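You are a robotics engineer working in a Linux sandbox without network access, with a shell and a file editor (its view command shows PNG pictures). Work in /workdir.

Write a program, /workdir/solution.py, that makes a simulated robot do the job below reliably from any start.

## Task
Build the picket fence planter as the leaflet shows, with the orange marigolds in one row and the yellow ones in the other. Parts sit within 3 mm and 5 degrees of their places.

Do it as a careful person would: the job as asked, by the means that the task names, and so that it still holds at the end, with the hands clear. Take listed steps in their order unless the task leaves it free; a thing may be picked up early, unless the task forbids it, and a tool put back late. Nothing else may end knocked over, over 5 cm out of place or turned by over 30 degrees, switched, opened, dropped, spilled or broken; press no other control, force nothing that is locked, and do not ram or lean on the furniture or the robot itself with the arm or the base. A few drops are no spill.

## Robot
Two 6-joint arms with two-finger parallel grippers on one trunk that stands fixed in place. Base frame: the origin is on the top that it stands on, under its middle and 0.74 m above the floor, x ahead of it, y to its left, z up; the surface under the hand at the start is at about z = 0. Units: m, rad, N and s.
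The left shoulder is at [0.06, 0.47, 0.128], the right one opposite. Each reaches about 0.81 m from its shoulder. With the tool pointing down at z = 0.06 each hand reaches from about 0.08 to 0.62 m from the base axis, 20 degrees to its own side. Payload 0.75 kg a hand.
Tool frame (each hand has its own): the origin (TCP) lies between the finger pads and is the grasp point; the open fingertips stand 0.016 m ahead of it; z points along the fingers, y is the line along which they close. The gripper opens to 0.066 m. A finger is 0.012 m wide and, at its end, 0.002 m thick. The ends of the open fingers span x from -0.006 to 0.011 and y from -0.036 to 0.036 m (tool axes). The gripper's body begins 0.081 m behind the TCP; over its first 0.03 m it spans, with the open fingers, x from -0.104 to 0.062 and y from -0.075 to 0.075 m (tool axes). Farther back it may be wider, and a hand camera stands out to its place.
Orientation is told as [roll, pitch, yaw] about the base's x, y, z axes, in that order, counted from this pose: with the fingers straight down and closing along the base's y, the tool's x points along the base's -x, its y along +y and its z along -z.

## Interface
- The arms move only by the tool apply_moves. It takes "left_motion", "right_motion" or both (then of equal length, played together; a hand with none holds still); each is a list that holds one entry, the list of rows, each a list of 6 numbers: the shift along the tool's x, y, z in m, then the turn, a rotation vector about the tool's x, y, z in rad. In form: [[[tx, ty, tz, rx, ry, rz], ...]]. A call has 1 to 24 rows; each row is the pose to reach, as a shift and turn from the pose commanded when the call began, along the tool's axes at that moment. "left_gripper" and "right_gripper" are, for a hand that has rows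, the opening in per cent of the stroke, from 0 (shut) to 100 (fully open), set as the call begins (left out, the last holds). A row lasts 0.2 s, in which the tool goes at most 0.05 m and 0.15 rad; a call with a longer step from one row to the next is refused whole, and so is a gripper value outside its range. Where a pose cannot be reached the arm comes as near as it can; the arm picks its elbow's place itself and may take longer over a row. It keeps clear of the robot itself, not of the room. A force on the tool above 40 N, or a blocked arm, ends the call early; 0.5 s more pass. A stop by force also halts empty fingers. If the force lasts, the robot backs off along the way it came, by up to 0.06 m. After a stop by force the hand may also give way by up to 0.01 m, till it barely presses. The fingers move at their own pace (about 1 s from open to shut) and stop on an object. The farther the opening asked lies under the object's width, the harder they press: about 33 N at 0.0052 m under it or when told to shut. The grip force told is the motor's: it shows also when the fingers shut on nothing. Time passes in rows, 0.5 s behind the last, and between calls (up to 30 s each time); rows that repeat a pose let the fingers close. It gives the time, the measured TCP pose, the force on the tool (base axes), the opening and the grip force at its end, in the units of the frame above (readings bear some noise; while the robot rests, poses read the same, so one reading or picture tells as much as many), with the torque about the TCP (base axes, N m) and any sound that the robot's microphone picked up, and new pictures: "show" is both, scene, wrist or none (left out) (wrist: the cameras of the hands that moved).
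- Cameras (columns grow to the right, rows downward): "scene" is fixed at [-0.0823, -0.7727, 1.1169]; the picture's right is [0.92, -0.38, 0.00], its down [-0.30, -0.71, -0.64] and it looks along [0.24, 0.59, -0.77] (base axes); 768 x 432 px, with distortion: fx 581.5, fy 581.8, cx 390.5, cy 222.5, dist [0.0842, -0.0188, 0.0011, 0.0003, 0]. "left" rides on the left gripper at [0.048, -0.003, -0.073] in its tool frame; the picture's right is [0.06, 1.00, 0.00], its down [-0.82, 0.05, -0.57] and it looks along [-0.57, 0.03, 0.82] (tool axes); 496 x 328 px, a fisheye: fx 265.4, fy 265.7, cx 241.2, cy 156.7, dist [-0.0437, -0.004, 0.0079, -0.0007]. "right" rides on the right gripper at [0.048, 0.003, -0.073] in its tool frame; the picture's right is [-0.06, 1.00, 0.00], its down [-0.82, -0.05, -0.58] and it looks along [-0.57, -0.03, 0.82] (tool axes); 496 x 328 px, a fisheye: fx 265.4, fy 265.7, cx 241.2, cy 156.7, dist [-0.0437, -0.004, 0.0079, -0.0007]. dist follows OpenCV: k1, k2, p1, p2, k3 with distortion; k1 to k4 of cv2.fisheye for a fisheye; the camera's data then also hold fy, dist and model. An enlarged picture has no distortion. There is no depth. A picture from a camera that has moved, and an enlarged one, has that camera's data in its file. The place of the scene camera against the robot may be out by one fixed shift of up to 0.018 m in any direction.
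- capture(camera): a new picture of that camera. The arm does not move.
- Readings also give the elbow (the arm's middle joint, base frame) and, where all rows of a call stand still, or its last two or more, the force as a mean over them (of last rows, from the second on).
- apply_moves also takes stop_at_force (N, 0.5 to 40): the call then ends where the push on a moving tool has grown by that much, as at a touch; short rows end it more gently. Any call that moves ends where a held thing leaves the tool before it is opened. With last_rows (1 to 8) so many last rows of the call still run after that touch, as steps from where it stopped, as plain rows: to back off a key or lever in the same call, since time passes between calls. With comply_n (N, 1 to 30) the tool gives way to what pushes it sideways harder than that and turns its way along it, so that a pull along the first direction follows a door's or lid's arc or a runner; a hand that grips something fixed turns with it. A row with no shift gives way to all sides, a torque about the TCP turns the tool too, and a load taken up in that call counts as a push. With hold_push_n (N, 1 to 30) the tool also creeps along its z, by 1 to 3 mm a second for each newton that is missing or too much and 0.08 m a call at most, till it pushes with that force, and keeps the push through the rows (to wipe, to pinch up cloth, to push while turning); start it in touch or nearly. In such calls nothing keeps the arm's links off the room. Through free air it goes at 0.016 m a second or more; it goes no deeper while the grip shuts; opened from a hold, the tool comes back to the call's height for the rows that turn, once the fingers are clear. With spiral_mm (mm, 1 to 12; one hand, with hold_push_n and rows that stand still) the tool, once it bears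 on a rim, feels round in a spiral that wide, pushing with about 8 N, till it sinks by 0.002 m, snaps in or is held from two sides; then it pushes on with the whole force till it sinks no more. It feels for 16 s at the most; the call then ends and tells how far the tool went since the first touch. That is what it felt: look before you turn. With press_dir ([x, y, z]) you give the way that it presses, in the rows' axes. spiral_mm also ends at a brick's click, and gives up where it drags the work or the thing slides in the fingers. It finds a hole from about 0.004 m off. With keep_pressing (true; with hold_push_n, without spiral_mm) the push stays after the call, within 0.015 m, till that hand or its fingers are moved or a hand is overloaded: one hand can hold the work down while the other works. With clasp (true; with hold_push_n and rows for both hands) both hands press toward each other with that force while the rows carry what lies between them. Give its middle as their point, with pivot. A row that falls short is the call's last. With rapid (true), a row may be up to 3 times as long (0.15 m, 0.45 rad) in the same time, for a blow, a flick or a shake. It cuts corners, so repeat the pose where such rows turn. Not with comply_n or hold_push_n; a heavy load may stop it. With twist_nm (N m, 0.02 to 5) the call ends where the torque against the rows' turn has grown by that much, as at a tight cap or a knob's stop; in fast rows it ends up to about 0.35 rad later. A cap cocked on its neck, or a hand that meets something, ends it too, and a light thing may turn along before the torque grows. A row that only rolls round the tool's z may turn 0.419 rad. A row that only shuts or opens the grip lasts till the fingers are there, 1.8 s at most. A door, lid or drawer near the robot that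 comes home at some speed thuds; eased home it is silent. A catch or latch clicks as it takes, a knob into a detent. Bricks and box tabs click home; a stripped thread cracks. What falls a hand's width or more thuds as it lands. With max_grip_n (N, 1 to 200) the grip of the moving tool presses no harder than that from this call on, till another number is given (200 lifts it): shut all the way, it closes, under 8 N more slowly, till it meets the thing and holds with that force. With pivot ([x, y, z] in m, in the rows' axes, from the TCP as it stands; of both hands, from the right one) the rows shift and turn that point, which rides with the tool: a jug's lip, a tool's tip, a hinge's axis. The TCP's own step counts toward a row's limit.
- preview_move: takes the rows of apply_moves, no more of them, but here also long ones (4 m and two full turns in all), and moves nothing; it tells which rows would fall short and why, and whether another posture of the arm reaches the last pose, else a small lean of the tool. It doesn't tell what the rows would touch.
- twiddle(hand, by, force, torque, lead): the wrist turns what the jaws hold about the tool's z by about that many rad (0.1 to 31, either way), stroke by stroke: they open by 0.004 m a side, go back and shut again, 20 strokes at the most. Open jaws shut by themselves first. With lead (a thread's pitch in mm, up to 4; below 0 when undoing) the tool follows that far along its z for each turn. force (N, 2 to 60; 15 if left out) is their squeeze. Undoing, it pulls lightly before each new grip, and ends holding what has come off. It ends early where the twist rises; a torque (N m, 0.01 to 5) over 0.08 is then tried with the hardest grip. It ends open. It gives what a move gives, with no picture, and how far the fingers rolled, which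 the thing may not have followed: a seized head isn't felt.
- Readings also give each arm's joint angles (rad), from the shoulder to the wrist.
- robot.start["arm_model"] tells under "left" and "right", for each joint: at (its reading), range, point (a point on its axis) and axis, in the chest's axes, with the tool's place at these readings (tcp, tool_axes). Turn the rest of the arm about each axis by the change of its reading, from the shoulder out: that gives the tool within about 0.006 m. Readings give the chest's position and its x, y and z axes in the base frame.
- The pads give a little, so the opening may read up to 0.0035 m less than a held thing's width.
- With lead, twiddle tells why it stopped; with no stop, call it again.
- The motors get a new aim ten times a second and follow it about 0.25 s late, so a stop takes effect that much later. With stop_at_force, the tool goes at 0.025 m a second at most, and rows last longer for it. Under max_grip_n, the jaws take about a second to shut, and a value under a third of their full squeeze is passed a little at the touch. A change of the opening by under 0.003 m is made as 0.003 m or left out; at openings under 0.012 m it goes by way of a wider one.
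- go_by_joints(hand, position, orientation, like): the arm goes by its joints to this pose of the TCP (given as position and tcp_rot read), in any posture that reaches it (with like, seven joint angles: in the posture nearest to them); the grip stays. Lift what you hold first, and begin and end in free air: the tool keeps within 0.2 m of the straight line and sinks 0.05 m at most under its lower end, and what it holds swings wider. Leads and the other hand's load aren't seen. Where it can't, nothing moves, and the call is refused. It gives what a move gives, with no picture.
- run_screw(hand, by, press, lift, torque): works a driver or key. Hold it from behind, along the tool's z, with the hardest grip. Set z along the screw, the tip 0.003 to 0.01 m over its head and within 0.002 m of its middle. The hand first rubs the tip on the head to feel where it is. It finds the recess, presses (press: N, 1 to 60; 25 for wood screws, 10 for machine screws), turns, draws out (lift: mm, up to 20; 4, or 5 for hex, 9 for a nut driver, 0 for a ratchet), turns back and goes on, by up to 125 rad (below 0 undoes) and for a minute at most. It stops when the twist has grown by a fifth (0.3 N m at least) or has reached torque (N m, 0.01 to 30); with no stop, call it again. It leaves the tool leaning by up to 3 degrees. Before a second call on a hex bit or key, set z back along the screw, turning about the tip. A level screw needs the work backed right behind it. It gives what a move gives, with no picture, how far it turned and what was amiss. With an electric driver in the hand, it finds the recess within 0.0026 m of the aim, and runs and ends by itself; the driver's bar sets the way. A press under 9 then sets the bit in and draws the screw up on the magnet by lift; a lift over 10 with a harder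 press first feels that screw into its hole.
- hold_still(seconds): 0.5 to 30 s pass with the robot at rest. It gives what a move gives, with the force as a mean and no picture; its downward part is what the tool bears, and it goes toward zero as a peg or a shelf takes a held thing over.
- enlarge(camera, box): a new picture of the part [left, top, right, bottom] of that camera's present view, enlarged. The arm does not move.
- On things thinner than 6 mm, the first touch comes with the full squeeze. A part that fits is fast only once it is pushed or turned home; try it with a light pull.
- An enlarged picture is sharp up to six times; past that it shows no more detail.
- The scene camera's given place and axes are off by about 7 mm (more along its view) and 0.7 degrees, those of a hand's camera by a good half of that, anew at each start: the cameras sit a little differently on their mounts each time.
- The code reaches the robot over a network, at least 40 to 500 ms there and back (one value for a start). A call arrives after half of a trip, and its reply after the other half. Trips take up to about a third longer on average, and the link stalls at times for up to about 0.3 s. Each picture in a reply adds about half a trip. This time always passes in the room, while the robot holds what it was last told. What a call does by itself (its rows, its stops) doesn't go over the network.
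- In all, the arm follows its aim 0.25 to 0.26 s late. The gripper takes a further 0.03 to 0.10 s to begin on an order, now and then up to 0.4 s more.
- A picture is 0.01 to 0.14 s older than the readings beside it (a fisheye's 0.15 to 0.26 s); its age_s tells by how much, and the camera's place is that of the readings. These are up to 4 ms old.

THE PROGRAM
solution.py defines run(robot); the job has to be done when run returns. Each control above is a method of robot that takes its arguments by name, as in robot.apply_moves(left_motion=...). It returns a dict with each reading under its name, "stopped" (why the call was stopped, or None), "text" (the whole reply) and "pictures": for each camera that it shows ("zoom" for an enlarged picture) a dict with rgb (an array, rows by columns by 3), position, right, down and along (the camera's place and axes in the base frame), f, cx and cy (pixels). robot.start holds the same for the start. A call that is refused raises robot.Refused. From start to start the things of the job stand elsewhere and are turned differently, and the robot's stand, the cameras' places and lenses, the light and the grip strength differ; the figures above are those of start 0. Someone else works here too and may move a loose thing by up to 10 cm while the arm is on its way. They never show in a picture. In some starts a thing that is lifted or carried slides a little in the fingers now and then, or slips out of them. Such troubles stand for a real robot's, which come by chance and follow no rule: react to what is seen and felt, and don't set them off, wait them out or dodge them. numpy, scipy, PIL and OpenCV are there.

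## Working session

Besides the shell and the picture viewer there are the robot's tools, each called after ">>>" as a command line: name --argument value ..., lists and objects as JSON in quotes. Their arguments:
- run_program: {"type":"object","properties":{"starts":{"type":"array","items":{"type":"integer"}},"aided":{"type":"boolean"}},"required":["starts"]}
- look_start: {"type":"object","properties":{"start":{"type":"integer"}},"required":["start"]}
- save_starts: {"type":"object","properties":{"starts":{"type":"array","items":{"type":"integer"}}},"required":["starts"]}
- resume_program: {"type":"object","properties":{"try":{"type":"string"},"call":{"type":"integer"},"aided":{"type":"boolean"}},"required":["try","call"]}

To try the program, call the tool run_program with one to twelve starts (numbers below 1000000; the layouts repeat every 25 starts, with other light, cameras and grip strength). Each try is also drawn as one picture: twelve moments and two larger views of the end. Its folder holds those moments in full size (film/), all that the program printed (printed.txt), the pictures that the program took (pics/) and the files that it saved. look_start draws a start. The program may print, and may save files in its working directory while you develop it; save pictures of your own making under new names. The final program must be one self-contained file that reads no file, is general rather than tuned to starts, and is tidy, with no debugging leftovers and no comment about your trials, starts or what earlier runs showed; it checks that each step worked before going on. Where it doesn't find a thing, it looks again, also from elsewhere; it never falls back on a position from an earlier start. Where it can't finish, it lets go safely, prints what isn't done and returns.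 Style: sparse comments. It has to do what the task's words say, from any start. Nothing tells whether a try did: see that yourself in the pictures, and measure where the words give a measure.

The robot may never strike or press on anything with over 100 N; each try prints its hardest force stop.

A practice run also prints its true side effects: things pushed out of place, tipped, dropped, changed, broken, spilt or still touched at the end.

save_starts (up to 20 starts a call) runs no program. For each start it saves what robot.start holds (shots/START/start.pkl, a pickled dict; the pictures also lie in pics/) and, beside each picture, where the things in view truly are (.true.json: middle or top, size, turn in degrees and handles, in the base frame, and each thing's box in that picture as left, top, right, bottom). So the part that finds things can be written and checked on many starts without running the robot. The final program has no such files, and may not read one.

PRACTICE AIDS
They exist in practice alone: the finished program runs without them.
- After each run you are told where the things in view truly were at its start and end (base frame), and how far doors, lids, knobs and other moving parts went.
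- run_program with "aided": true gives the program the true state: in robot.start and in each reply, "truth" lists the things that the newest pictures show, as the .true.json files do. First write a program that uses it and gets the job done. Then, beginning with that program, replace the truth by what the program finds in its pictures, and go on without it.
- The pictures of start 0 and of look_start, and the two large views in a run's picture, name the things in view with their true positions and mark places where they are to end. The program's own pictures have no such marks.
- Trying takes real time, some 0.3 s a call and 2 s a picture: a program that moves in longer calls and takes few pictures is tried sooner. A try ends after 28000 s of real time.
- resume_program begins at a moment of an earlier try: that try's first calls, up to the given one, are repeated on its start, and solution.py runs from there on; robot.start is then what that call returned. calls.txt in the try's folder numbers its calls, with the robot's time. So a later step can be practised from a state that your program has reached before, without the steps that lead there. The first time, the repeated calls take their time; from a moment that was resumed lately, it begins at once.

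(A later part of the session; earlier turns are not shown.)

```bash
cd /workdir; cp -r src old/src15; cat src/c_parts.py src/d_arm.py
```

```text
# ---------------------------------------------------------------- the kit and the hands

HOLE_RADIUS, HOLE_PLAY, HOLE_SLOPE = 3 * MM, 0.9 * MM, 0.056
PLATE, POST, BLOCK_TOP, FINGERTIP = 12 * MM, 70 * MM, 36 * MM, 16 * MM
PICKET_PITCH = 18.7 * MM
STROKE = 66 * MM
GENTLE, FEATHER = 15, 3
HOLES = [side * vec(x, 17.5, 0) * MM + BLOCK_TOP * EZ for side in (1, -1) for x in (62.5, 12.5, -37.5)]
Grip = namedtuple("Grip", "pose width loose opening cost force", defaults=(200,))
Kind = namedtuple("Kind", "name shape hull patches grips turns rests", defaults=((), (), (), ()))
HALF_TURNS = [flat(0, 0, 0), flat(0, 0, PI)]


class Stalk(Shape):
    """A flower, turned about z, with the tip of its stem at the origin."""
    STEM = 2.45
    CALYX = [(-39, STEM), (-33.5, 5.8), (-25.5, 7.2)]
    HEAD = [(-25.5, 7.2), (-23.7, 13.8), (-19, 17), (-14, 18.2), (-9, 17), (-5, 14), (-1.8, 9.3), (0, 3)]
    BALL = vec(18.2, 18.2, 13.5) * MM

    def __init__(self, colour, length, flatten=1.0):
        stem = np.array([(0, 0.7), (4, self.STEM), (length + self.CALYX[0][0], self.STEM)])
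        parts = [stem, np.add(self.CALYX, (length, 0)), np.add(self.HEAD, (length, 0))]
        super().__init__([turned(part) for part in parts])
        self.colour, self.neck, self.heart = colour, stem[-1, 0] * MM, (length - 13.5) * MM
        rings = []
        for part, step, rough in zip(parts, (2.5, 1.5), (0, 0.2)):
            for a, b in zip(part, part[1:]):
                slope = np.arctan2(*(b - a)[::-1])
                rings += [(*p * MM, slope, rough * MM, side) for side in (1, -1)
                          for p in np.linspace(a, b, 3 + int(norm(b - a) / step))[1:-1]]
        self.rings, self.scale = np.array(rings), vec(1, flatten, 1)
        self.features = np.vstack([np.outer(np.linspace(0, 1, 30) ** 1.4 * self.neck, EZ), self.skin(30 * MM)])
        if flatten == 1:
            self.gripped = Stalk(colour, length, 0.75)

    def outline(self, eye):
        eye = eye / self.scale
        z, r, slope, rough, side = self.rings.T[..., None]
        cosine = (r + np.tan(slope) * (eye[2] - z)) / (np.hypot(*eye[:2]) + 1e-9)
        a = np.arctan2(eye[1], eye[0]) + side * np.arccos(np.clip(cosine, -1, 1))
        out = np.hstack([np.cos(a), np.sin(a), 0 * a])
        far = (eye - self.heart * EZ) / self.BALL
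        rim = circle(48) @ frame(far, vec(0.31, 0.57, 0.76)).T
        points = np.vstack([out * r + z * EZ, self.heart * EZ + unit(rim + far / (far @ far)) * self.BALL])
        along = np.vstack([side * (out * np.sin(slope) + np.cos(slope) * EZ), unit(cross(far, rim) * self.BALL)])
        seen = np.append(np.abs(cosine) < 1, [True] * len(rim)) & ~self.hides(eye, points, -0.3 * MM)
        return points[seen] * self.scale, unit(along[seen] * self.scale), np.append(rough, [0.7 * MM] * len(rim))[seen]

    def likeness(self, view, line, inward, rough):
        """How well the colours on both sides of an edge suit the flower."""
        petals = view.mask(self.colour)
        head = sample(petals, line + 2 * inward) * (1 - 0.85 * sample(petals, line - 4 * inward))
        return np.where(rough > 0.5 * MM, head, 0.4 + 0.6 * sample(view.mask("green"), line + 2 * inward))


class Fingertips(Shape):
    """The edges of the fingertips that the hand's own camera sees against the table."""
    LINES = [((-5, 0, 16), (5, 0, 16)), ((-5, 0, 16), (-19.5, 4.1, -24)), ((5, 2, 16), (10.9, 15.4, -14))]

    def __init__(self, gap):
        ends = np.vstack(mirrored([np.array(self.LINES) * MM + (gap / 2 - 0.1 * MM) * EY], x=(1,)))
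        self.points = np.vstack([np.linspace(a, b, 16)[1:-1] for a, b in ends])
        self.along = np.repeat(unit(ends[:, 1] - ends[:, 0]), 14, axis=0)

    def outline(self, eye):
        return self.points, self.along, np.zeros(len(self.points))


def finger_solids(gap_mm):
    middle = ((-24, 15.5), (5, 25), -35)
    finger = [stack((5, (0, 2), 16), middle), stack(middle, ((-31, 25), (6, 28), -48), ((-24, 19), (6, 28), -78))]
    return mirrored([solid + gap_mm / 2 * EY for solid in finger], x=(1,))


PALM = [slab((-25, 20), 76, (-106, -77)), slab((18, 60), 13, (-103, -72)), slab((-43, 27), 31, (-225, -95)),
        slab((-120, -40), 25, (-150, -100))]
FOREARM = Shape([slab(33, 38, (-35, 320))])
UPPER_ARM = Shape([slab(55, 50, (0, 330))])
ARM_FOOT = Shape([slab((-130, 105), 105, (0, 25)), slab((-130, 65), 65, (0, 165))])
POLE = Shape([turned([(0, 52), (55, 52)]), stack((32, 32, 55), ((-260, 0), 45, 620))])


@cache
def fingers_shape(gap_mm):
    return Shape(finger_solids(gap_mm))


@cache
def hand_shape(gap_mm):
    return Shape(finger_solids(gap_mm) + PALM)


@cache
def hand_skin(gap_mm):
    """Points on the hand, with the extra berth that each is given."""
    solids = finger_solids(gap_mm)
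    skins = [Shape(part).skin(step * MM) for part, step in ((solids[:2], 3.5), (solids[2:], 8), (PALM, 13))]
    return np.vstack(skins), np.repeat(vec(0, 2, 5) * MM, [len(skin) for skin in skins])


def top_grips(spots, gaps):
    """Grips across an upright part, with the fingertips at (x, z) and the hand leaning along it."""
    return [Grip(pose(vec(x, 0, z) * MM, rot(EY * lean * DEG) @ DOWN) @ roll @ pose(-FINGERTIP * EZ),
                 *vec(*gaps) * MM, abs(x) / 60 + (lean / 60) ** 2)
            for x, z in spots for lean in range(-60, 61, 15) for roll in HALF_TURNS]


def side_grips(x, z, gaps):
    """Grips across the height of a part that lies on its side."""
    return [Grip(pose(vec(end, -3, z) * MM, rot(EZ * lean * DEG) @ rot(EX * PI / 2)) @ roll @ pose(-FINGERTIP * EZ),
                 *vec(*gaps) * MM, 1.5 + (lean / 30) ** 2) for end in (x, -x) for lean in (-15, 0, 15) for roll in HALF_TURNS]


def box_rests(hull):
    return [pose(), pose(hull.high[1] * EZ, rot(EX * PI / 2))]


def flower_kind(colour, length):
    shape = Stalk(colour, length)

    def grip(at, lean, roll, gaps, cost):
        depth = min(2.5 * MM + 0.05 * at, 6 * MM)
        T = pose(at * EZ, rot(EY * (90 + lean) * DEG)) @ roll @ pose((depth - FINGERTIP) * EZ)
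        return Grip(T, *vec(*gaps) * MM, cost + (lean / 50) ** 2, GENTLE)

    grips = [grip(shape.neck - below * MM, lean, roll, (4.5, 20, 18), below / 60)
             for below in (7, 13, 20, 30, 44, 58, 72, 86) if shape.neck > (below + 12) * MM
             for lean in (-35, -20, -7, 7, 20, 35) for roll in HALF_TURNS]
    head = Shape([shape.solids[-1] / MM])
    grips = [g for g in grips if head.distance(place(g.pose, hand_skin(4)[0])).min() > 1.5 * MM]
    grips += [grip(shape.heart, lean, roll, (30, 44, 50), 1.0) for lean in (-35, -15, 7, 30, 55) for roll in HALF_TURNS]
    tilt = np.arcsin(16 * MM / shape.heart)
    rest = pose(2 * MM * EZ, rot(EY * (PI / 2 - tilt)))
    return Kind(colour + " marigold", shape, shape, (), grips, [flat(0, 0, k * PI / 12) for k in range(24)],
                [shifted(rest, -shape.neck * EX)])


def panel_kind(name, pickets, half):
    xs = (np.arange(pickets) - (pickets - 1) / 2) * PICKET_PITCH / MM
    span = xs[-1] + 7
    picket = np.vstack([slab(7, 3.45, (0, 60)), [(0, 3.45, 70), (0, -3.45, 70)]])
    shape = Shape([picket + x * EX for x in xs] + mirrored([slab((half - 8, half), 2, (0, 52))], y=(1,))
                  + [slab(half - 8, 2, z) for z in ((10, 18), (35, 43))])
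    hull = Shape([stack((span, 3.5, (0, 60)), (span - 7, 3.5, 70)), slab(half, 2, (0, 52))])
    patches = [("white", [slab(span, 4, z)]) for z in (35, 55)]
    grips = top_grips([(x, z) for x in xs for z in (44, 52)], (6.9, 15, 20)) + side_grips(half - 2, 26, (52, 64, 66))
    return Kind(name + " panel", shape, hull, patches, grips, HALF_TURNS, box_rests(hull))


def holder_kind(name, half):
    ridges = mirrored([slab(half, y, (8, 20)) for y in ((12, 23.4), (32.5, 44))], x=(1,))
    shape = Shape([slab(half, 44, (0, 8))] + ridges)
    return Kind(name + " panel holder", shape, shape, [("wood", [slab(half, 44, 16)])])


def base_kind():
    def column(x, y, inset_x, inset_y):
        return stack((x, y, (12, 67)), (np.add(x, inset_x), np.add(y, inset_y), 70)) + (87, 42, 0)

    low, high, none = (1.4, 0), (0, -1.4), (0, 0)
    post = [column((-3.2, 8), (-3.2, 8), low, low), column((-8, -3.2), (2.55, 8), none, low),
            column((2.55, 8), (-8, -3.2), low, none), column((-8, -2.55), (-8, -2.55), high, high)]
    ribs = (mirrored([stack((60, (28.6, 31.6), (12, 13)), (60, (30, 31.6), 15))], x=(1,))
            + mirrored([stack(((75.6, 78.6), 20, (12, 13)), ((77, 78.6), 20, 15))], y=(1,)))
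    plate = [slab(99.6, 54.6, (0, 12))]
    return Kind("base", Shape(plate + mirrored(post) + ribs), Shape(plate + POST_BOXES),
                [("wood", [slab(100, 55, 12)]), ("white", mirrored([slab((79, 95), (34, 50), 62)]))])


def box_kind(name, colour, x, y, z, holes=(), grips=()):
    shape = Shape([slab(x, y, (0, z))], holes)
    return Kind(name, shape, shape, [(colour, [slab(x, y, z)])], grips, HALF_TURNS, box_rests(shape))


POST_BOXES = mirrored([slab((79, 95), (34, 50), (12, 70))])
POSTS = Shape(POST_BOXES)
BASE = base_kind()
BLOCK = box_kind("stem block", "green", 75, 28, 36, HOLES,
                 top_grips([(x, 15) for x in range(-45, 46, 15)], (56, 64, 66)) + side_grips(35, 18, (36, 50, 56)))
STAND = box_kind("flower stand", "wood", 100, 25, 40)
CARTON = box_kind("carton", "wood", 100, 70, 110)
LONG, SHORT = panel_kind("long", 8, 83.5), panel_kind("short", 3, 38.5)
LONG_HOLDER, SHORT_HOLDER = holder_kind("long", 78.5), holder_kind("short", 33.5)
ORANGE, YELLOW = flower_kind("orange", 140), flower_kind("yellow", 110)
FENCE = Shape([slab(91, 46, (12, 82))])
BLOOMS = Shape([slab(81, 36, (95, 152))])
EASEL = Shape([stack((210, 97, 0), (210, (37, 39), 265))])
LEAFLET = Kind("leaflet", EASEL, EASEL, [("white", [slab(210, (-97, 0), 0)]), ("table", [slab(210, (-120, -100), 0)])]
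               + [("table", [slab(x, (-97, -20), 0)]) for x in ((215, 240), (-240, -215))])


# ---------------------------------------------------------------- arms

class Trouble(Exception):
    """A step did not go as planned."""


class Arm:
    """One arm. Its readings are taken to true poses by a mounting, joint offsets and a camera mount."""
    SPREAD = np.r_[[8 * MM] * 3, [0.012] * 3, [0.012] * 3, [0.06] * 3, [6 * MM] * 3, [0.02] * 3]
    TRIM = vec(0, -6, 8, 0, -14, 0) * 1e-3
    LEAD = vec(0, -20, 0, 0, 0, 0) * 1e-3
    STIFFNESS = vec(90, 140)
    EAGER = vec(0.3, 5, 2.5, 0.3, 0.3, 0.3)

    def __init__(self, call, start, name):
        self.call, self.name = call, name
        self.side = 1 if name == "left" else -1
        self.chain = Chain(start["arm_model"][name], np.round(start["chest position"], 3))
        self.load = self.grip = self.haven = None
        self.read(start)
        self.command = pose(self.reading[:3, 3], DOWN)
        self.trim, self.adrift, self.setbacks = self.TRIM, False, 0
        self.friction = np.array([(1.5, 18, 9, 1.5, 2.5, 1.5), (1.5, 11, 7, 1.5, 2.5, 1.5)]) * 1e-3
        view = View(start["pictures"][name])
        self.cast, self.lens = view.table_colour(), view
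        self.told_mount = inv(self.reading) @ view.told
        self.eye = shifted(self.told_mount, -2.6 * MM * EX)
        self.calibrate(np.zeros(18))

    def read(self, reply):
        turn = Rotation.from_euler("xyz", reply[self.name + "_tcp_rot"]).as_matrix()
        self.reading = pose(reply[self.name + "_position"], turn @ DOWN)
        self.gap, self.joints = reply[self.name + "_finger_gap"], list(reply[self.name + "_joint angles"])
        self.q = self.chain.inverse(self.reading)
        elbow, wrist, _ = self.chain.links(self.q)
        torques = cross(np.array(reply[self.name + "_wrist_force"]), wrist - [self.chain.shoulder, elbow])
        self.windup = np.r_[0, torques @ heading(self.q[0] + PI / 2) / self.STIFFNESS, 0, 0, 0]

    def calibrate(self, errors):
        self.errors, self.offsets = errors, errors[6:12]
        self.stand = pose(self.chain.shoulder) @ twist(errors[:6]) @ pose(-self.chain.shoulder)
        self.mount = self.told_mount @ twist(errors[12:])
        self.to_tool = self.mount @ inv(self.eye)
        self.undo = inv(self.stand), inv(self.to_tool)

    def tool(self, q):
        return self.stand @ self.chain.forward(q + self.offsets) @ self.to_tool

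    @property
    def pose(self):
        return self.tool(self.q)

    def limbs(self, q):
        """Poses of the foot, the upper arm, the forearm and the tool."""
        elbow, wrist, flange = self.chain.links(q + self.offsets)
        shoulder, across = self.chain.shoulder, heading(q[0] + PI / 2)
        limbs = [flat(*shoulder[:2], 0), pose(shoulder, frame(elbow - shoulder, across)),
                 pose(elbow, frame(wrist - elbow, across)), flange @ self.to_tool]
        return [self.stand @ limb for limb in limbs]

    def bodies(self):
        return list(zip((ARM_FOOT, UPPER_ARM, FOREARM, hand_shape(round(self.gap / MM))), self.limbs(self.q)))

    def ease(self, q):
        """How far a posture is from the joint limits and from the singular ones."""
        low, high = self.chain.limits.T
        return min((q - low).min(), (high - q).min(), q[2] - self.chain.crook - 0.3, q[4] - 0.22,
                   5 * (self.chain.overhang(q) - 0.08))

    def solve(self, T, ease=0.06):
        q = self.chain.inverse(self.undo[0] @ T @ self.undo[1]) - self.offsets
        return q if self.ease(q) > ease else None

    def play(self, postures, **options):
        poses = [self.chain.forward(q) for q in postures]
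        for first in range(0, len(poses), 24):
            batch = poses[first:first + 24]
            rows = [untwist(inv(self.command) @ T).tolist() for T in batch]
            reply = self.call("apply_moves", **{self.name + "_motion": [rows]}, **options)
            self.command = batch[-1]
            if reply["stopped"] or "out of reach" in reply["text"]:
                self.command, self.adrift = self.reading, True
                raise Trouble(f"the {self.name} arm stopped: {reply['stopped'] or 'out of reach'}")

    def follow(self, corners, pace=1.0, rest=0):
        postures = [self.chain.inverse(self.command)]
        for corner in corners:
            count, longest = 1, 1
            while longest >= 1:
                count = int(np.ceil(count * longest))
                line = np.linspace(postures[-1], corner, count + 1)
                poses = [self.chain.forward(q) for q in line]
                steps = np.array([untwist(inv(a) @ b) for a, b in zip(poses, poses[1:])])
                longest = max(norm(steps[:, :3], axis=1).max() / 0.045, norm(steps[:, 3:], axis=1).max() / 0.14,
                              np.abs(line[1] - line[0]).max() / 0.2) / pace
            postures += list(line[1:])
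        self.play(postures[1:] + postures[-1:] * rest)

    def travel(self, route):
        """Follows a route; a rising shoulder lags, so it is given a lead."""
        aims = [self.q + self.trim] + [q + self.TRIM for q in route]
        leads = [self.LEAD * (b[1] < a[1]) for a, b in zip([self.q] + route, route)]
        self.trim, self.haven = self.TRIM, None
        self.follow([q + lead for k, lead in enumerate(leads) for q in aims[k:k + 2]], 0.75 if self.load else 1.0, rest=1)
        self.haven = self.pose

    def realign(self):
        """After a stop the commanded pose is not known; a move to a stated pose sets it again."""
        angles = Rotation.from_matrix(self.command[:3, :3] @ DOWN).as_euler("xyz")
        reply = self.call("go_by_joints", hand=self.name, position=self.command[:3, 3].tolist(),
                          orientation=angles.tolist(), like=self.joints)
        self.adrift = bool(reply["stopped"])

    def steer(self, T, free=True):
        """A short move that leans against the joints' friction, which it learns in free air."""
        goal, before = self.solve(T, ease=0.0), self.q
        if goal is None:
            raise Trouble(f"the {self.name} arm cannot reach on")
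        aim = goal + self.trim + np.clip((goal - before) * self.EAGER, -self.friction[0], self.friction[1])
        self.follow([aim], 0.3, int(norm(T[:3, 3] - self.pose[:3, 3]) > 8 * MM))
        most = 0.008 if free else 0.004
        self.trim = np.clip(self.trim + np.clip(0.5 * (aim - self.q - self.windup - self.trim), -most, most), -0.06, 0.06)
        for joint in (1, 2) * free:
            way = np.sign(goal[joint] - before[joint])
            excess = np.clip(way * self.windup[joint], 0.003, 0.03) - self.friction[int(way > 0), joint]
            if excess > 0 or way * (self.q - before)[joint] > 0.005:
                self.friction[int(way > 0), joint] += 0.25 * excess

    @property
    def presses(self):
        return self.windup[1] > 0.055

    def miss(self, T, points):
        return place(self.pose, points) - place(T, points)

    def settle(self, T, points=(FINGERTIP * EZ,), within=1.0 * MM, tries=6, free=True):
        for _ in range(tries):
            if norm(self.miss(T, points) * (1, 1, 0.4), axis=1).max() < within:
                break
            self.steer(T, free)

    def glide(self, T, step=12 * MM, start=None, free=True):
        start = self.pose if start is None else start
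        count = int(np.ceil(norm(T[:3, 3] - start[:3, 3]) / step))
        for k in range(count):
            self.steer(blend(start, T, (k + 1) / count), free)

    def approach(self, T):
        self.settle(backed(T, 30 * MM), within=1.5 * MM, tries=3)
        self.glide(T, 10 * MM, backed(T, 30 * MM))
        self.settle(T, tries=4)
        self.relax()

    def withdraw(self, T):
        self.haven = T
        self.glide(T, free=False)

    def relax(self):
        self.follow([self.q + self.trim])

    def jaws(self, opening, force=200):
        options = {self.name + "_gripper": float(np.clip(100 * opening / STROKE, 0, 100)), "max_grip_n": force}
        self.play([self.chain.inverse(self.command)] * (1 if opening else 3), **options)

    def holds(self, grip):
        return 0.7 * grip.width - 2.2 * MM < self.gap < 1.2 * grip.width + 2 * MM

    def picture(self, points=None):
        """The whole view, or the part of it that holds the points."""
        if points is not None:
            pixels = self.lens.project(place(inv(self.pose @ self.eye), points))
            half = np.clip(np.ptp(pixels, axis=0).max() / 2 + 14, 45, self.lens.size[1] / 2)
            middle = np.clip((pixels.min(axis=0) + pixels.max(axis=0)) / 2, half, self.lens.size - half)
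            box = [int(v) for v in (*(middle - half), *(middle + half))]
            return View(self.call("enlarge", camera=self.name, box=box)["pictures"]["zoom"], self.cast)
        return View(self.call("capture", camera=self.name)["pictures"][self.name], self.cast)
```

```bash
cd /workdir; cat src/e_scene.py src/f_motion.py
```

```text
# ---------------------------------------------------------------- what is where

Look = namedtuple("Look", "arm q view gap other_q other_bodies")
Mark = namedtuple("Mark", "arm q spot seen weight")
ON_TABLE = vec(5 * MM, 5 * MM, 0.5 * MM, 0.003, 0.003, 0.05)
ARM_DOUBT = 60 * MM, 40 * MM, 25 * MM
CELL = 4 * MM
GRID = np.stack(np.meshgrid(np.arange(-0.1, 0.9, CELL), np.arange(-0.8, 0.64, CELL), [0], indexing="ij"), -1)[:, :, 0]


class Spot:
    """A place where a thing rests."""

    def __init__(self, T):
        self.pose = T


class Thing:
    """A thing at a spot, in a hand or on another thing."""

    def __init__(self, kind, parent=None, local=None):
        self.kind, self.parent, self.local = kind, parent, local
        self.last, self.tried, self.nudged = None, [], 0

    @property
    def known(self):
        return self.parent is not None and getattr(self.parent, "known", True)

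    @property
    def pose(self):
        return self.parent.pose @ self.local

    def put(self, T, parent=None):
        self.parent = parent or Spot(T)
        self.local = inv(self.parent.pose) @ T

    def forget(self):
        if self.known:
            self.last = self.pose
        self.parent = None

    def reluctance(self, arm, grip):
        """An extra cost for the arms and grips that were tried on it before."""
        return sum(0.3 + 0.5 * (old is grip) for who, old in self.tried if who is arm)

    def strayed(self, T):
        """How far it would have to have moved to be at this pose."""
        return norm(place(T - self.pose, self.kind.hull.corners), axis=1).max()

    def points(self, step=12 * MM):
        return place(self.pose, self.kind.hull.skin(step))

    def features(self):
        return place(self.pose, self.kind.hull.features)


def level(T):
    return flat(T[0, 3], T[1, 3], yaw_of(T))


def stalk_pose(shape, heart, axis):
    return pose(heart - shape.heart * axis, frame(axis, vec(1e-4, 0, -1)))


class Scene:
    """The things on the table and the calibration of both arms, from the hands' pictures."""

    def __init__(self, robot):
        self.robot = robot
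        self.arms = [Arm(self.call, robot.start, name) for name in ("left", "right")]
        self.base, self.block, self.leaflet, self.carton = map(Thing, (BASE, BLOCK, LEAFLET, CARTON))
        self.stands = [Thing(STAND), Thing(STAND)]
        self.holders = [Thing(LONG_HOLDER), Thing(SHORT_HOLDER)]
        self.panels = [Thing(kind, holder, pose(vec(0, y, 8) * MM))
                       for kind, holder in zip((LONG, SHORT), self.holders) for y in (28, -28)]
        self.flowers = [Thing(kind) for kind in (ORANGE, YELLOW) for _ in range(3)]
        self.things = [self.block, self.leaflet, self.base, *self.holders, *self.stands, self.carton,
                       *self.panels, *self.flowers]
        self.parts = [self.block, *self.panels, *self.flowers]
        self.marks = []

    def call(self, control, **arguments):
        try:
            reply = getattr(self.robot, control)(**arguments)
        except self.robot.Refused as refusal:
            raise Trouble(f"{control} was refused: {refusal}") from refusal
        if "left_position" in reply:
            for arm in self.arms:
                arm.read(reply)
        return reply

    def other(self, arm):
        return self.arms[arm is self.arms[0]]

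    def look(self, arm, points=None):
        view, other = arm.picture(points), self.other(arm)
        return Look(arm, arm.chain.inverse(view.told @ inv(arm.told_mount)), view, arm.gap, other.q, other.bodies())

    def blockers(self, skip):
        return [(t.kind.hull, t.pose, 0.8 * MM) for t in self.things if t.known and t not in skip]

    def white_things(self):
        return [(POSTS if t is self.base else t.kind.hull, t.pose, 3 * MM) for t in (self.base, self.leaflet, *self.panels) if t.known]

    def sight(self, look, skip, camera=None):
        camera = look.arm.tool(look.q) @ look.arm.eye if camera is None else camera
        robot = [(fingers_shape(round(look.gap / MM)), camera @ inv(look.arm.eye)), *look.other_bodies]
        return Sight(look.view, camera, [(*body, 1.5 * MM) for body in robot] + self.blockers(skip))

    def mark(self, look, thing, fit):
        """Takes a thing at rest as a landmark."""
        seen = inv(look.arm.tool(look.q) @ look.arm.eye) @ fit.pose
        A = adjoint(inv(seen))
        jitter = A @ np.diag(np.repeat([0.2 * MM, 0.0006], 3) ** 2) @ A.T + np.diag(np.repeat([0.1 * MM, 0.001], 3) ** 2)
        self.marks.append(Mark(look.arm, look.q, thing.parent, seen, fit.info @ np.linalg.inv(np.eye(6) + jitter @ fit.info)))

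    def adjust(self, rounds=1):
        """Fits the arms' errors and the landmarks' places to all the marks; returns how well each agrees."""
        spots = list(dict.fromkeys(mark.spot for mark in self.marks))
        stiff = np.diag(np.r_[Arm.SPREAD, Arm.SPREAD, np.ones(3 * len(spots))] ** -2)
        weights = np.array([mark.weight for mark in self.marks])
        for _ in range(rounds):
            J, miss = np.zeros((len(self.marks), 6, len(stiff))), np.zeros((len(self.marks), 6))
            for k, (arm, q, spot, seen, _) in enumerate(self.marks):
                flange = arm.chain.forward(q + arm.offsets)
                back = inv(flange @ arm.mount @ seen)
                first, place_at = 18 * self.arms.index(arm), 36 + 3 * spots.index(spot)
                J[k, :, first:first + 18] = np.hstack([
                    adjoint(back @ pose(arm.chain.shoulder)),
                    adjoint(back @ pose(flange[:3, 3])) @ arm.chain.jacobian(q + arm.offsets), adjoint(inv(seen))])
                J[k, [0, 1, 5], place_at + np.arange(3)] = -1
                miss[k] = untwist(back @ inv(arm.stand) @ spot.pose)
            errors = np.r_[self.arms[0].errors, self.arms[1].errors, np.zeros(3 * len(spots))]
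            trust = np.ones(len(J))
            for power in (0.5, 0.5, 0.5, 0.5, 1, 1, 1, 1):
                weighted = ((weights * trust[:, None, None]) @ J).reshape(-1, len(stiff)).T
                step = np.linalg.solve(weighted @ J.reshape(-1, len(stiff)) + stiff, weighted @ miss.ravel() - stiff @ errors)
                left = miss - J @ step
                trust = (1 + np.einsum("ki,kij,kj->k", left, weights, left) / 20) ** -power
            for arm, new in zip(self.arms, (errors + step)[:36].reshape(2, 18)):
                arm.calibrate(new)
            for spot, move in zip(spots, step[36:].reshape(-1, 3)):
                spot.pose = spot.pose @ flat(*move)
        return trust

    def spot_block(self, look):
        """Finds the block by its colour in one picture, which needs no calibration."""
        sight, fits = self.sight(look, self.things), []
        eye = sight.camera[:3, 3]
        for blob in look.view.blobs("green", 1 + 2 * int(look.view.f / 70)):
            rays = look.view.rays(blob) @ sight.camera[:3, :3].T
            if rays[:, 2].max() > -0.35 or not look.view.inside(blob).all():
                continue
            outline = eye + rays * (BLOCK_TOP / 2 - eye[2]) / rays[:, 2:]
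            (x, y), sides, angle = cv2.minAreaRect((outline[:, :2] / MM).astype(np.float32))
            if 120 < max(sides) < 230 and 45 < min(sides) < 125:
                guess = flat(x * MM, y * MM, (angle + 90 * (sides[1] > sides[0])) * DEG)
                if self.block.known:
                    guess = nearest(guess, HALF_TURNS, self.block.pose)
                fit = fit_edges([sight], BLOCK.shape, guess, vec(6 * MM, 6 * MM, 12 * MM, 0.06, 0.06, 0.08), 20 * MM)
                fits.append(fit_edges([sight], BLOCK.shape, fit.pose, (8 * MM, 0.05)))
        fit = max(fits, key=lambda f: f.share * f.count, default=None)
        if fit is None or fit.share < 0.6 or fit.count < 160:
            return False
        doubt = ARM_DOUBT[min(2, sum(mark.arm is look.arm for mark in self.marks))]
        if not self.block.known or self.block.strayed(fit.pose) > doubt:
            self.block.put(level(fit.pose))
        self.mark(look, self.block, fit)
        self.adjust(3)
        return True


def nearest(T, turns, goal):
    return min((T @ turn for turn in turns), key=lambda option: norm(option[:3, :3] - goal[:3, :3]))


class Survey:
    """Finds things in a set of overview pictures."""

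    def __init__(self, scene, looks, ignored=()):
        self.scene, self.looks, self.plans = scene, looks, {}
        self.sights = [scene.sight(look, scene.things) for look in looks]
        self.clear = [self.clear_pixels(sight._replace(blockers=[*sight.blockers, *ignored])) for sight in self.sights]

    @staticmethod
    def clear_pixels(sight):
        width, height = sight.view.size.astype(int)
        pixels = np.stack(np.meshgrid(np.arange(1.5, width, 4), np.arange(1.5, height, 4)), axis=-1)
        seen = in_sight(sight, place(sight.camera, sight.view.rays(pixels.reshape(-1, 2))))
        return cv2.resize(seen.reshape(pixels.shape[:2]).astype(np.float32), (width, height))

    def plan(self, colour, z):
        """From above: the share of the pictures that show this colour at the height z."""
        if (colour, z) not in self.plans:
            total = np.zeros((*GRID.shape[:2], 2), np.float32)
            for sight, clear in zip(self.sights, self.clear):
                points = place(inv(sight.camera), GRID + z * EZ)
                both = sample(np.dstack([sight.view.mask(colour) * clear, clear]), sight.view.project(points))
                total += both * ((sight.camera[2, 3] - z) / norm(points, axis=2, keepdims=True)) ** 2
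            self.plans[colour, z] = total[..., 0] / (total[..., 1] + 0.1)
        return self.plans[colour, z]

    def places(self, patches, yaws):
        """The likeliest places of a thing with these patches of colour."""
        radius = 5 + int(max(norm(p[:, :2], axis=1).max() for _, group in patches for p in group) * MM / CELL)
        scores = []
        for yaw in yaws:
            layers = []
            for colour, group in patches:
                stamp = np.zeros((2 * radius + 1,) * 2, np.uint8)
                for patch in group:
                    corners = place(flat(0, 0, yaw), patch)[:, 1::-1] * MM / CELL + radius
                    cv2.fillConvexPoly(stamp, cv2.convexHull(np.rint(corners * 16).astype(np.int32)), 1, shift=4)
                rim = cv2.dilate(stamp, np.ones((7, 7))) - stamp
                kernel = stamp / stamp.sum() - (colour != "table") * 0.8 * rim / rim.sum()
                layers.append(cv2.filter2D(self.plan(colour, round(group[0][0, 2]) * MM), -1, kernel))
            scores.append(np.prod(np.maximum(layers, 0), axis=0) ** (1 / len(layers)))
        best, turn = np.max(scores, axis=0), np.argmax(scores, axis=0)
        peaks = np.argwhere((best == ndimage.maximum_filter(best, 9)) & (best > 0.12))
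        peaks = sorted(map(tuple, peaks), key=lambda cell: -best[cell])[:6]
        return [(best[cell], flat(*GRID[cell][:2], yaws[turn[cell]])) for cell in peaks]

    def fit(self, thing, *search):
        sights = [self.scene.sight(look, [thing]) for look in self.looks]
        points = thing.points(25 * MM)
        sights.sort(key=lambda s: -in_sight(s, points).mean() / norm(s.camera[:3, 3] - points.mean(axis=0)))
        return fit_edges(sights[:5], thing.kind.shape, thing.pose, *search)

    def taken(self, thing):
        others = [t for t in self.scene.things if t.known and thing not in (t, t.parent)]
        middle = place(thing.pose, [4 * MM * EZ])
        return any(t.kind.hull.distance(place(inv(t.pose), middle))[0] < 0 for t in others)

    def find(self, thing):
        riders = [t for t in self.scene.things if t.parent is thing]
        patches = list(thing.kind.patches) + [(colour, [place(t.local, p * MM) / MM for p in group])
                                              for t in riders for colour, group in t.kind.patches[-1:]]
        found = []
        span = PI if thing.kind is LEAFLET else PI / 2
        for score, T in self.places(patches, np.arange(-span, span, 5 * DEG) + (0 if thing.last is None else yaw_of(thing.last))):
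            thing.put(T)
            if not self.taken(thing) and score > 0.75 * max([f[1] for f in found], default=0):
                fit = self.fit(thing, ON_TABLE * 1.5, 18 * MM)
                found.append((fit.share + score, score, level(fit.pose)))
        merit, score, T = max(found, key=lambda f: f[0], default=(0, 0, None))
        thing.parent = None
        if merit > (score + 0.5 if thing.kind.grips else 0.6):
            thing.put(T)

    def attitudes(self, part):
        """Poses of any attitude in which a part fills the space that shows its colour; the likeliest first."""
        hull, step = part.kind.hull, vec(CELL, CELL, 6 * MM)
        volume = np.dstack([self.plan(part.kind.patches[0][0], k * step[2]) for k in range(18)])
        volume *= np.exp(-(norm(GRID - part.last[:3, 3] * (1, 1, 0), axis=2, keepdims=True) / 0.4) ** 2)
        half = (hull.high - hull.low) / 2
        inner, outer = rng.uniform(-1, 1, (2, 150, 3)) * np.array([half, half + 14 * MM * (half > 10 * MM)])[:, None]
        outer = outer[(np.abs(outer) > half + 3 * MM).any(axis=1)]

        def cells(middles, turns, points):
            spots = middles[:, None] + points @ turns.inv().as_matrix()
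            return tuple(np.clip(np.rint((spots - GRID[0, 0]) / step).astype(int), 0, np.array(volume.shape) - 1).T)

        for _ in range(3):
            weights = volume.ravel().astype(float) ** 6 + 1e-12
            seeds = np.unravel_index(rng.choice(volume.size, 4000, p=weights / weights.sum()), volume.shape)
            middles = GRID[0, 0] + np.transpose(seeds) * step
            turns = Rotation.from_euler("xyz", rng.uniform(-1, 1, (4000, 3)) * (PI, 0.5, PI))
            for size in np.geomspace(1, 0.1, 10):
                sunk = np.maximum(np.abs(turns.as_matrix()[:, 2]) @ half - middles[:, 2] - 2 * MM, 0)
                score = volume[cells(middles, turns, inner)].mean(axis=0) - volume[cells(middles, turns, outer)].mean(axis=0)
                best = np.argsort(20 * sunk - score)[:50].repeat(30)
                jumps = size * rng.normal(size=(len(best), 6)) * (np.arange(len(best)) % 30 > 0)[:, None]
                middles, turns = middles[best] + 12 * MM * jumps[:, :3], turns[best] * Rotation.from_rotvec(0.25 * jumps[:, 3:])
            yield pose(middles[0], turns[0].as_matrix())
            volume[cells(middles, turns, inner)] = 0

    def find_fallen(self, part):
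        """Finds a panel or the block, however it lies."""
        pivot, fits = pose(part.kind.hull.middle), []
        for T in self.attitudes(part):
            for roll, slide in itertools.product(np.arange(0, 2 * PI, PI / 2 if part.kind is BLOCK else PI), (0, 10, -10)):
                part.put(T @ pose(slide * MM * EX, rot(EX * roll)) @ inv(pivot))
                for spread, reach in ((vec(5 * MM, 4 * MM, 5 * MM, 0.15, 0.05, 0.05), 15 * MM), ((2 * MM, 0.03), 6 * MM)):
                    fit = self.fit(part, spread, reach, pivot)
                    part.put(fit.pose)
                if fit.share > 0.42 and fit.count > 200 and not self.taken(part):
                    fits.append(fit)
            if any(fit.share > 0.55 for fit in fits):
                break
        part.parent = None
        if fits:
            part.put(max(fits, key=lambda f: f.share * f.count ** 0.3 * (1 + 0.05 * f.pose[2, 2])).pose)

    def hearts(self, colour):
        """Places where the sight lines of flower heads meet, the best supported first."""
        lines = []
        for sight in self.sights:
            for blob in sight.view.blobs(colour, 3):
                centre, radius = cv2.minEnclosingCircle(blob)
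                if radius > 3.5:
                    lines.append((sight.camera[:3, 3], sight.camera[:3, :3] @ sight.view.rays(centre), radius / sight.view.f))
        if not lines:
            return
        eyes, rays, sizes = map(np.array, zip(*lines))
        across = np.eye(3) - rays[:, :, None] * rays[:, None]

        def meet(index):
            low = 0.002 * np.outer(EZ, EZ)
            return np.linalg.solve(across[index].sum(axis=0) + low,
                                   np.einsum("kij,kj->i", across[index], eyes[index]) + low @ EZ * 17 * MM)

        points = np.array([meet([i, j]) for i in range(len(eyes)) for j in range(i + 1)])
        offsets = points[(points[:, 2] > 5 * MM) & (points[:, 2] < 0.2)][:, None] - eyes
        miss, radii = norm(cross(offsets, rays), axis=2), np.sum(offsets * rays, axis=2) * sizes
        support = np.exp(-0.5 * (miss / (4 * MM)) ** 2) * (radii > 9 * MM) * (radii < 32 * MM)
        while support.size and support.sum(axis=1).max() > 0.5:
            best = support.sum(axis=1).argmax()
            yield meet(np.flatnonzero(support[best] >= 0.3 * support[best].max()))
            support[:, miss[best] < 12 * MM] = 0
            support[best] = 0

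    @cached_property
    def thin_green(self):
        return [thin_green(sight.view, 9) for sight in self.sights]

    def stem_axis(self, flower, heart):
        shape = flower.kind.shape
        axes = np.array([heading(yaw) * np.cos(rise) + EZ * np.sin(rise) for rise in np.arange(-88, 90, 4) * DEG
                         for yaw in np.arange(0, 2 * PI, 2.5 * DEG / np.cos(rise))])
        axes = axes[heart[2] - shape.heart * axes[:, 2] > -5 * MM]
        points = heart - axes[:, None] * np.linspace(0.025, shape.heart - 5 * MM, 10)[:, None]
        green, count = 0, 0.3
        for look, image, unhidden in zip(self.looks, self.thin_green, self.clear):
            sight = self.scene.sight(look, [flower])
            if in_sight(sight, heart[None])[0]:
                pixels = sight.view.project(place(inv(sight.camera), points))
                clear = sample(unhidden, pixels)
                green, count = green + sample(image, pixels) * clear, count + clear
        return axes[np.sqrt(green / count + np.zeros(points.shape[:2])).mean(axis=1).argmax()]

    def find_flowers(self, kind, least_share):
        for heart in self.hearts(kind.shape.colour):
            flower = next((f for f in self.scene.flowers if f.kind is kind and not f.known), None)
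            if flower is None:
                break
            if any(shape.distance(place(inv(T), heart[None]))[0] < 6 * MM for shape, T, _ in self.scene.blockers([])):
                continue
            flower.put(stalk_pose(kind.shape, heart, self.stem_axis(flower, heart)))
            fit = self.fit(flower, (5 * MM, 0.06), 12 * MM)
            flower.parent = None
            if fit.share > least_share:
                flower.put(pose(fit.pose[:3, 3], frame(fit.pose[:3, 2], -EZ)))


def thin_green(view, width):
    red, blue, _ = view.chroma
    green = np.clip(-blue - 1.5 * red, 0, None) * (red < 0.22)
    ridge = cv2.morphologyEx(green.astype(np.float32), cv2.MORPH_TOPHAT, np.ones((width, width)))
    return cv2.GaussianBlur(np.clip(ridge / 0.2 - 0.25, 0, 1), (0, 0), 1)


# ---------------------------------------------------------------- free space

FAR = 30 * MM
LEVERS = vec(0.6, 0.6, 0.45, 0.2, 0.25, 0.12)
UNSEEN = Shape([slab(1000, 1000, (-10, 150)), stack(((460, 1000), 1000, 0), ((580, 1000), 1000, 280))])
WALL = Shape([slab((0, 500), 1000, (0, 1500))])


class Room:
    """The obstacles as one arm meets them."""

    def __init__(self, scene, arm, skip=(), alone=False, coming=()):
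        self.arm = arm
        bodies = [(t.kind.hull, t.pose) for t in scene.things if t.known and t not in skip and t.parent is not arm]
        bodies += [*coming, (POLE, pose()), arm.bodies()[0]] + scene.other(arm).bodies()[:1 if alone else 4]
        if scene.leaflet.known:
            bodies.append((WALL, pose((scene.leaflet.pose[0, 3] + 0.11) * EX)))
        else:
            bodies.append((UNSEEN, pose()))
        self.bodies = [(shape, inv(T)) for shape, T in bodies]

    def around(self, points, berth=0.0, floor=0.0):
        """The distance from the points to the nearest obstacle, up to FAR."""
        berth = np.broadcast_to(berth, len(points))
        room = min(FAR, (points[:, 2] - berth).min() - floor)
        middle = (points.min(axis=0) + points.max(axis=0)) / 2
        radius = norm(points - middle, axis=1).max() + berth.max()
        for shape, back in self.bodies:
            centre = place(back, middle)
            if room > 0 and norm(centre - np.clip(centre, shape.low, shape.high)) < radius + room:
                local = place(back, points)
                near = np.all(np.maximum(shape.low - local, local - shape.high) < (room + berth)[:, None], axis=1)
                if near.any():
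                    room = min(room, (shape.distance(local[near]) - berth[near]).min())
        return room

    def hand(self, T, gap, floor=0.0):
        points, berth = hand_skin(round(gap / MM))
        return self.around(place(T, points), berth, floor)

    def forearm(self, q):
        _, _, forearm, tool = self.arm.limbs(q)
        own = FOREARM.distance(place(inv(forearm) @ tool, np.vstack([PALM[0], PALM[3]]) * MM)).min()
        return min(self.around(place(forearm, FOREARM.skin(30 * MM)), 5 * MM), 3 * own)

    def clearances(self, q):
        """The room around the hand, the forearm and the load."""
        arm, T = self.arm, self.arm.tool(q)
        load = self.around(place(T @ arm.load.local, arm.load.kind.hull.skin(8 * MM))) if arm.load else FAR
        return vec(self.hand(T, arm.gap), self.forearm(q), load)

    def posture(self, q):
        return self.clearances(q).min()

    def route(self, goal, effort):
        """Corners of a free way through joint space, or None."""
        arm, start = self.arm, self.arm.q
        ends = [(q, self.clearances(q) - 2 * MM) for q in (start, goal)]
        least_ease = min(0, arm.ease(start) - 0.02)

        def length(a, b):
            return norm((b - a) * LEVERS)

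        def roomy(q, berth):
            eased = np.minimum(*(room + 0.1 * length(q, end) for end, room in ends))
            return np.all(self.clearances(q) > np.minimum(berth, eased))

        def free(a, b, berth=22 * MM):
            line = rng.permutation(np.linspace(a, b, 2 + int(length(a, b) / (14 * MM)))[1:])
            return all(arm.ease(q) > least_ease for q in line) and all(roomy(q, berth) for q in line)

        for lift in np.outer((0, 0.15, 0.3, 0.5), np.eye(6)[1]):
            for vias in ([start - lift], [goal - lift], [start - lift, goal - lift]) if lift.any() else [[]]:
                if all(free(a, b) for a, b in zip([start] + vias, vias + [goal])):
                    return vias + [goal]
        trees = [[[start]], [[goal]]]
        for attempt in range(effort):
            trees.reverse()
            tight = (vec(22, 15, 20) if attempt < 500 else vec(16, 12, 15)) * MM
            aim = rng.choice([start, goal, (start + goal) / 2]) + rng.normal(size=6) * 0.5 + vec(0, -0.4, 0.1, 0, 0, 0)
            path = min(trees[0], key=lambda p: length(p[-1], aim))
            path = path[:rng.integers(len(path)) + 1] if rng.random() < 0.3 else path
            q = path[-1] + (aim - path[-1]) * min(1, rng.uniform(0.02, 0.2) / length(path[-1], aim))
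            if free(path[-1], q, tight):
                trees[0].append(path + [q])
                rest = min(trees[1], key=lambda p: length(p[-1], q))
                if free(q, rest[-1], tight):
                    corners = (path + [q] + rest[::-1])[::1 if path[0] is start else -1]
                    for k in range(len(corners) - 2, 0, -1):
                        if free(corners[k - 1], corners[k + 1]):
                            del corners[k]
                    return corners[1:]
        return None


def gaze(arm, eye, target, radius, roll, aside):
    """The tool pose that shows a ball around the target as far above the fingertips as it can."""
    ahead, up = unit(target - eye), np.clip(0.6 - radius / norm(target - eye), 0.08, 0.3)
    return pose(eye, frame(ahead, cross(EZ, ahead)) @ rot(EZ * roll) @ rot(EY * aside) @ rot(EX * -up)) @ inv(arm.eye)


def vantages(scene, arm, groups, skip, earlier, distance, variety):
    """Postures that have each group of points in sight, at an angle to the earlier looks; roughly best first."""
    groups = [group[::1 + len(group) // 50] for group in groups]
    points, room = np.vstack(groups), Room(scene, arm)
    weights = np.concatenate([np.full(len(group), weight / len(group)) for group, weight in zip(groups, (3, 2))])
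    target, radius = (points.min(axis=0) + points.max(axis=0)) / 2, 0.4 * norm(np.ptp(points, axis=0))
    blockers = [(shape, T, 3 * MM) for shape, T, *_ in scene.blockers(skip) + scene.other(arm).bodies()]
    before = [unit((look.arm.tool(look.q) @ look.arm.eye)[:3, 3] - target) for look in earlier]
    extents, axes = np.linalg.eigh(np.cov(groups[0].T) + MM ** 2 * np.eye(3))
    options = []
    for yaw, rise, stretch in itertools.product(np.arange(24) * PI / 12, np.arange(20, 86, 13) * DEG, (0.8, 1, 1.25, 1.6)):
        out = heading(yaw) * np.cos(rise) + EZ * np.sin(rise)
        eye = target + out * distance * stretch
        postures = (arm.solve(gaze(arm, eye, target, radius, roll, aside), 0.12)
                    for roll, aside in ((0, 0), (0.7, 0), (-0.7, 0), (0, 0.4), (0, -0.4), (1.5, 0), (-1.5, 0)))
        q = next((q for q in postures if q is not None), None) if norm(eye - arm.chain.shoulder) < 0.73 else None
        if q is not None:
            tool = arm.tool(q)
            seen = in_sight(Sight(arm.lens, tool @ arm.eye, [(fingers_shape(66), tool, MM)] + blockers), points)
            fresh = min([np.arccos(np.clip(out @ b, -1, 1)) for b in before] + [1.0])
            along = (out @ axes) ** 2
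            broadside = np.sqrt(1 - along @ extents / extents.sum()) + 2 * min(np.sqrt(along @ (extents[0] / extents)), 0.5)
            merit = weights @ seen + 1.5 * fresh + broadside - abs(np.log(stretch)) - 0.05 * norm(q - arm.q)
            options.append((merit + rng.normal() * variety, q))
    options.sort(key=lambda option: -option[0])
    return (q for _, q in options if room.posture(q) > 25 * MM)
```

```bash
cd /workdir; sed -n 1,150p src/g_plan.py; cat dev/ed.py
```

```text
# ---------------------------------------------------------------- choosing grips

Seat = namedtuple("Seat", "parent local entry hover stops")
Placing = namedtuple("Placing", "cost seat local stop")
Pick = namedtuple("Pick", "cost arm part grip turn")
Meeting = namedtuple("Meeting", "cost q grip turn")
Nudge = namedtuple("Nudge", "cost arm flower pose way travel")
NO_WAY = Placing(np.inf, None, None, None)
BACK_OFF = 50 * MM
HAND_OVER = 2.5
JAW_PLAY, JAW_STEP, OVERRUN = 1.5 * MM, 3.2 * MM, 1.1 * MM
TOLERANCE, MOST_NUDGES = 3 * MM, 9


def sits(part, seat):
    off = nearest(inv(seat.parent.pose @ seat.local) @ part.pose, part.kind.turns, pose())
    mouth = part.kind.hull.feet + seat.entry * EZ
    return norm(place(off, mouth) - mouth, axis=1).max() < TOLERANCE and off[2, 2] > np.cos(5.5 * DEG)


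def centred(block, base):
    return nearest(base.pose @ pose(PLATE * EZ), HALF_TURNS, block.pose)


def strain(room, stations, floor=0.0):
    """The cost of passing through stations, each a tool pose and an opening; infinite if barred."""
    arm, postures, space = room.arm, [], FAR
    for T, _ in stations:
        postures.append(arm.solve(T))
        if postures[-1] is None or np.abs(postures[-1] - postures[0]).max() > 1.2:
            return np.inf
    for T, gap in stations:
        space = min(space, room.hand(T, gap, floor))
        if space < 0.8 * MM:
            return np.inf
    if any(room.forearm(q) < 6 * MM for q in postures):
        return np.inf
    return 4 * max(0.3 - min(map(arm.ease, postures)), 0) + 2 * max(1 - space / (4.5 * MM), 0)


class Planner:
    """Finds ways for one kind of part into its seats, with hand-overs where one arm cannot do it all."""

    def __init__(self, scene, kind, seats=(), coming=(), skip=()):
        self.scene, self.kind, self.seats, self.coming = scene, kind, seats, coming
        self.rooms = {arm: Room(scene, arm, skip, True, coming) for arm in scene.arms}
        self.known = {}

    def recall(self, work, arm, grip, *more):
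        key = work.__name__, arm, grip.pose.tobytes(), more
            self.known[key] = work(arm, grip, *more)

    def try_seat(self, arm, grip, seat, local):
        home = seat.parent.pose @ local @ grip.pose
        best = NO_WAY
        if arm.solve(shifted(home, seat.hover * EZ)) is not None:
            for stop, extra in seat.stops:
                T, loose = shifted(home, stop * EZ), grip.loose
                if extra < best.cost:
                    cost = extra + strain(self.rooms[arm], [
                        (T, loose), (T, grip.width), (backed(T, 20 * MM), loose), (backed(T, BACK_OFF), loose),
                        (shifted(home, (stop + seat.hover) / 2 * EZ), loose), (shifted(home, seat.hover * EZ), loose)])
                    best = min(best, Placing(cost, seat, local, stop), key=lambda p: p.cost)
        return best

    def placing(self, arm, grip):
        return min((self.try_seat(arm, grip, seat, seat.local @ turn) for seat in self.seats for turn in self.kind.turns),
                   key=lambda p: p.cost)

    def offers(self, arm, grip):
        """Postures in which the arm holds the part out to the other one."""
        middle, rolls, postures = place(inv(grip.pose), self.kind.hull.middle), range(0, 360, 45), []
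        for spot, yaw, pitch, roll in itertools.product(((0.26, 0, 0.26), (0.33, 0, 0.28)), (40, 65, 90, 115), (25, 45, 65), rolls):
            R = rot(EZ * -arm.side * yaw * DEG) @ rot(EY * -pitch * DEG) @ DOWN @ rot(EZ * roll * DEG)
            postures.append(arm.solve(pose(spot - R @ middle, R), 0.2))
        return sorted((q for q in postures if q is not None), key=lambda q: -arm.ease(q))

    def meeting(self, arm, held, grip):
        taker, (points, berth) = self.scene.other(arm), hand_skin(round(grip.opening / MM))
        for turn in self.kind.turns:
            relative = inv(held.pose) @ turn @ grip.pose
            if norm(place(relative, FINGERTIP * EZ) - FINGERTIP * EZ) < 17 * MM:
                continue
            offers = [q for q in self.recall(self.offers, arm, held) if taker.solve(arm.tool(q) @ relative, 0.2) is not None]
            if offers and all((hand_shape(round(gap / MM)).distance(place(backed(relative, by), points)) - berth).min() > 5 * MM
                              for gap in (held.width, held.loose) for by in (0, BACK_OFF / 2)):
                for q in offers:
                    given, taken = arm.tool(q), arm.tool(q) @ relative
                    if all(strain(self.rooms[who], [(T, STROKE), (backed(T, BACK_OFF), STROKE)]) < 0.5
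                           for who, T in ((arm, given), (taker, taken))):
                        return q, turn
        return None

    def hand_over(self, arm, held, more):
        """The best hand-over after which the part gets home with so many more of them at most."""
        taker = self.scene.other(arm)
        costs = [grip.cost + self.onward(taker, grip, more) + (arm.load.reluctance(taker, grip) if arm.load else 0)
                 for grip in self.kind.grips]
        for cost, grip in sorted(zip(costs, self.kind.grips), key=lambda pair: pair[0])[:30]:
            met = self.meeting(arm, held, grip) if cost < np.inf else None
            if met:
                return Meeting(cost + HAND_OVER, met[0], grip, met[1])
        return Meeting(np.inf, None, None, None)

    def onward(self, arm, grip, hand_overs):
        if not self.seats:
            return 0.0
        cost = self.recall(self.placing, arm, grip).cost
        if hand_overs and cost > HAND_OVER + 0.5:
            cost = min(cost, self.recall(self.hand_over, arm, grip, hand_overs - 1).cost)
        return cost

    def picks(self, part, arm):
        room = Room(self.scene, arm, [part], True, self.coming)
        floor = np.clip(part.points()[:, 2].min(), -2 * MM, 0) - 2 * MM
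        for grip in self.kind.grips:
            options = []
            for turn in self.kind.turns:
                T = part.pose @ turn @ grip.pose
                if T[2, 2] < -0.3 and abs(T[2, 1]) < 0.75:
                    stations = [(backed(T, by), grip.opening) for by in (0, 20 * MM, BACK_OFF)]
                    stations += [(T, grip.width), (shifted(T, BACK_OFF * EZ), grip.width)]
                    cost = grip.cost + part.reluctance(arm, grip) + 3 * abs(T[2, 1]) + strain(room, stations, floor)
                    options.append(Pick(cost, arm, part, grip, turn))
            yield from sorted((p for p in options if p.cost < np.inf), key=lambda p: p.cost)[:1]

    def pick(self, parts):
        picks = sorted((p for part in parts for arm in self.scene.arms for p in self.picks(part, arm)), key=lambda p: p.cost)
        best, least = None, np.inf
        for hand_overs in range(3):
            for pick in picks:
                if pick.cost + hand_overs * (HAND_OVER + 0.5) + 0.2 < least:
                    total = pick.cost + self.onward(pick.arm, pick.grip, hand_overs)
                    if total < least:
                        best, least = pick._replace(cost=total), total
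        return best


class Planting:
    """Chooses the rows and the order of the holes so that no flower bars the way for a later one."""
    KINDS = (ORANGE, YELLOW)
    LAYOUTS = [frozenset((hole, (hole // 3 + swap) % 2) for hole in range(6)) for swap in (0, 1)]

    def __init__(self, scene):
        stops = [(BLOCK_TOP - depth * MM, cost) for depth, cost in ((28, 0), (20, 0.2), (15, 0.7), (11, 1.6))]
        self.scene, self.planned_at = scene, pose()
def sub(f,a,b,n=1):
    f='/workdir/'+f;s=open(f).read();assert a in s,(f,a);open(f,'w').write(s.replace(a,b) if n==0 else s.replace(a,b,n))
def between(f,a,b,new):
    f='/workdir/'+f;s=open(f).read();i=s.index(a);j=s.index(b,i) if b else len(s);open(f,'w').write(s[:i]+new+s[j:])
A,B,C,D,E,F,G,H,K='src/a_geom.py src/b_vision.py src/c_parts.py src/d_arm.py src/e_scene.py src/f_motion.py src/g_plan.py src/h_job.py dev/hooks.py'.split()
```

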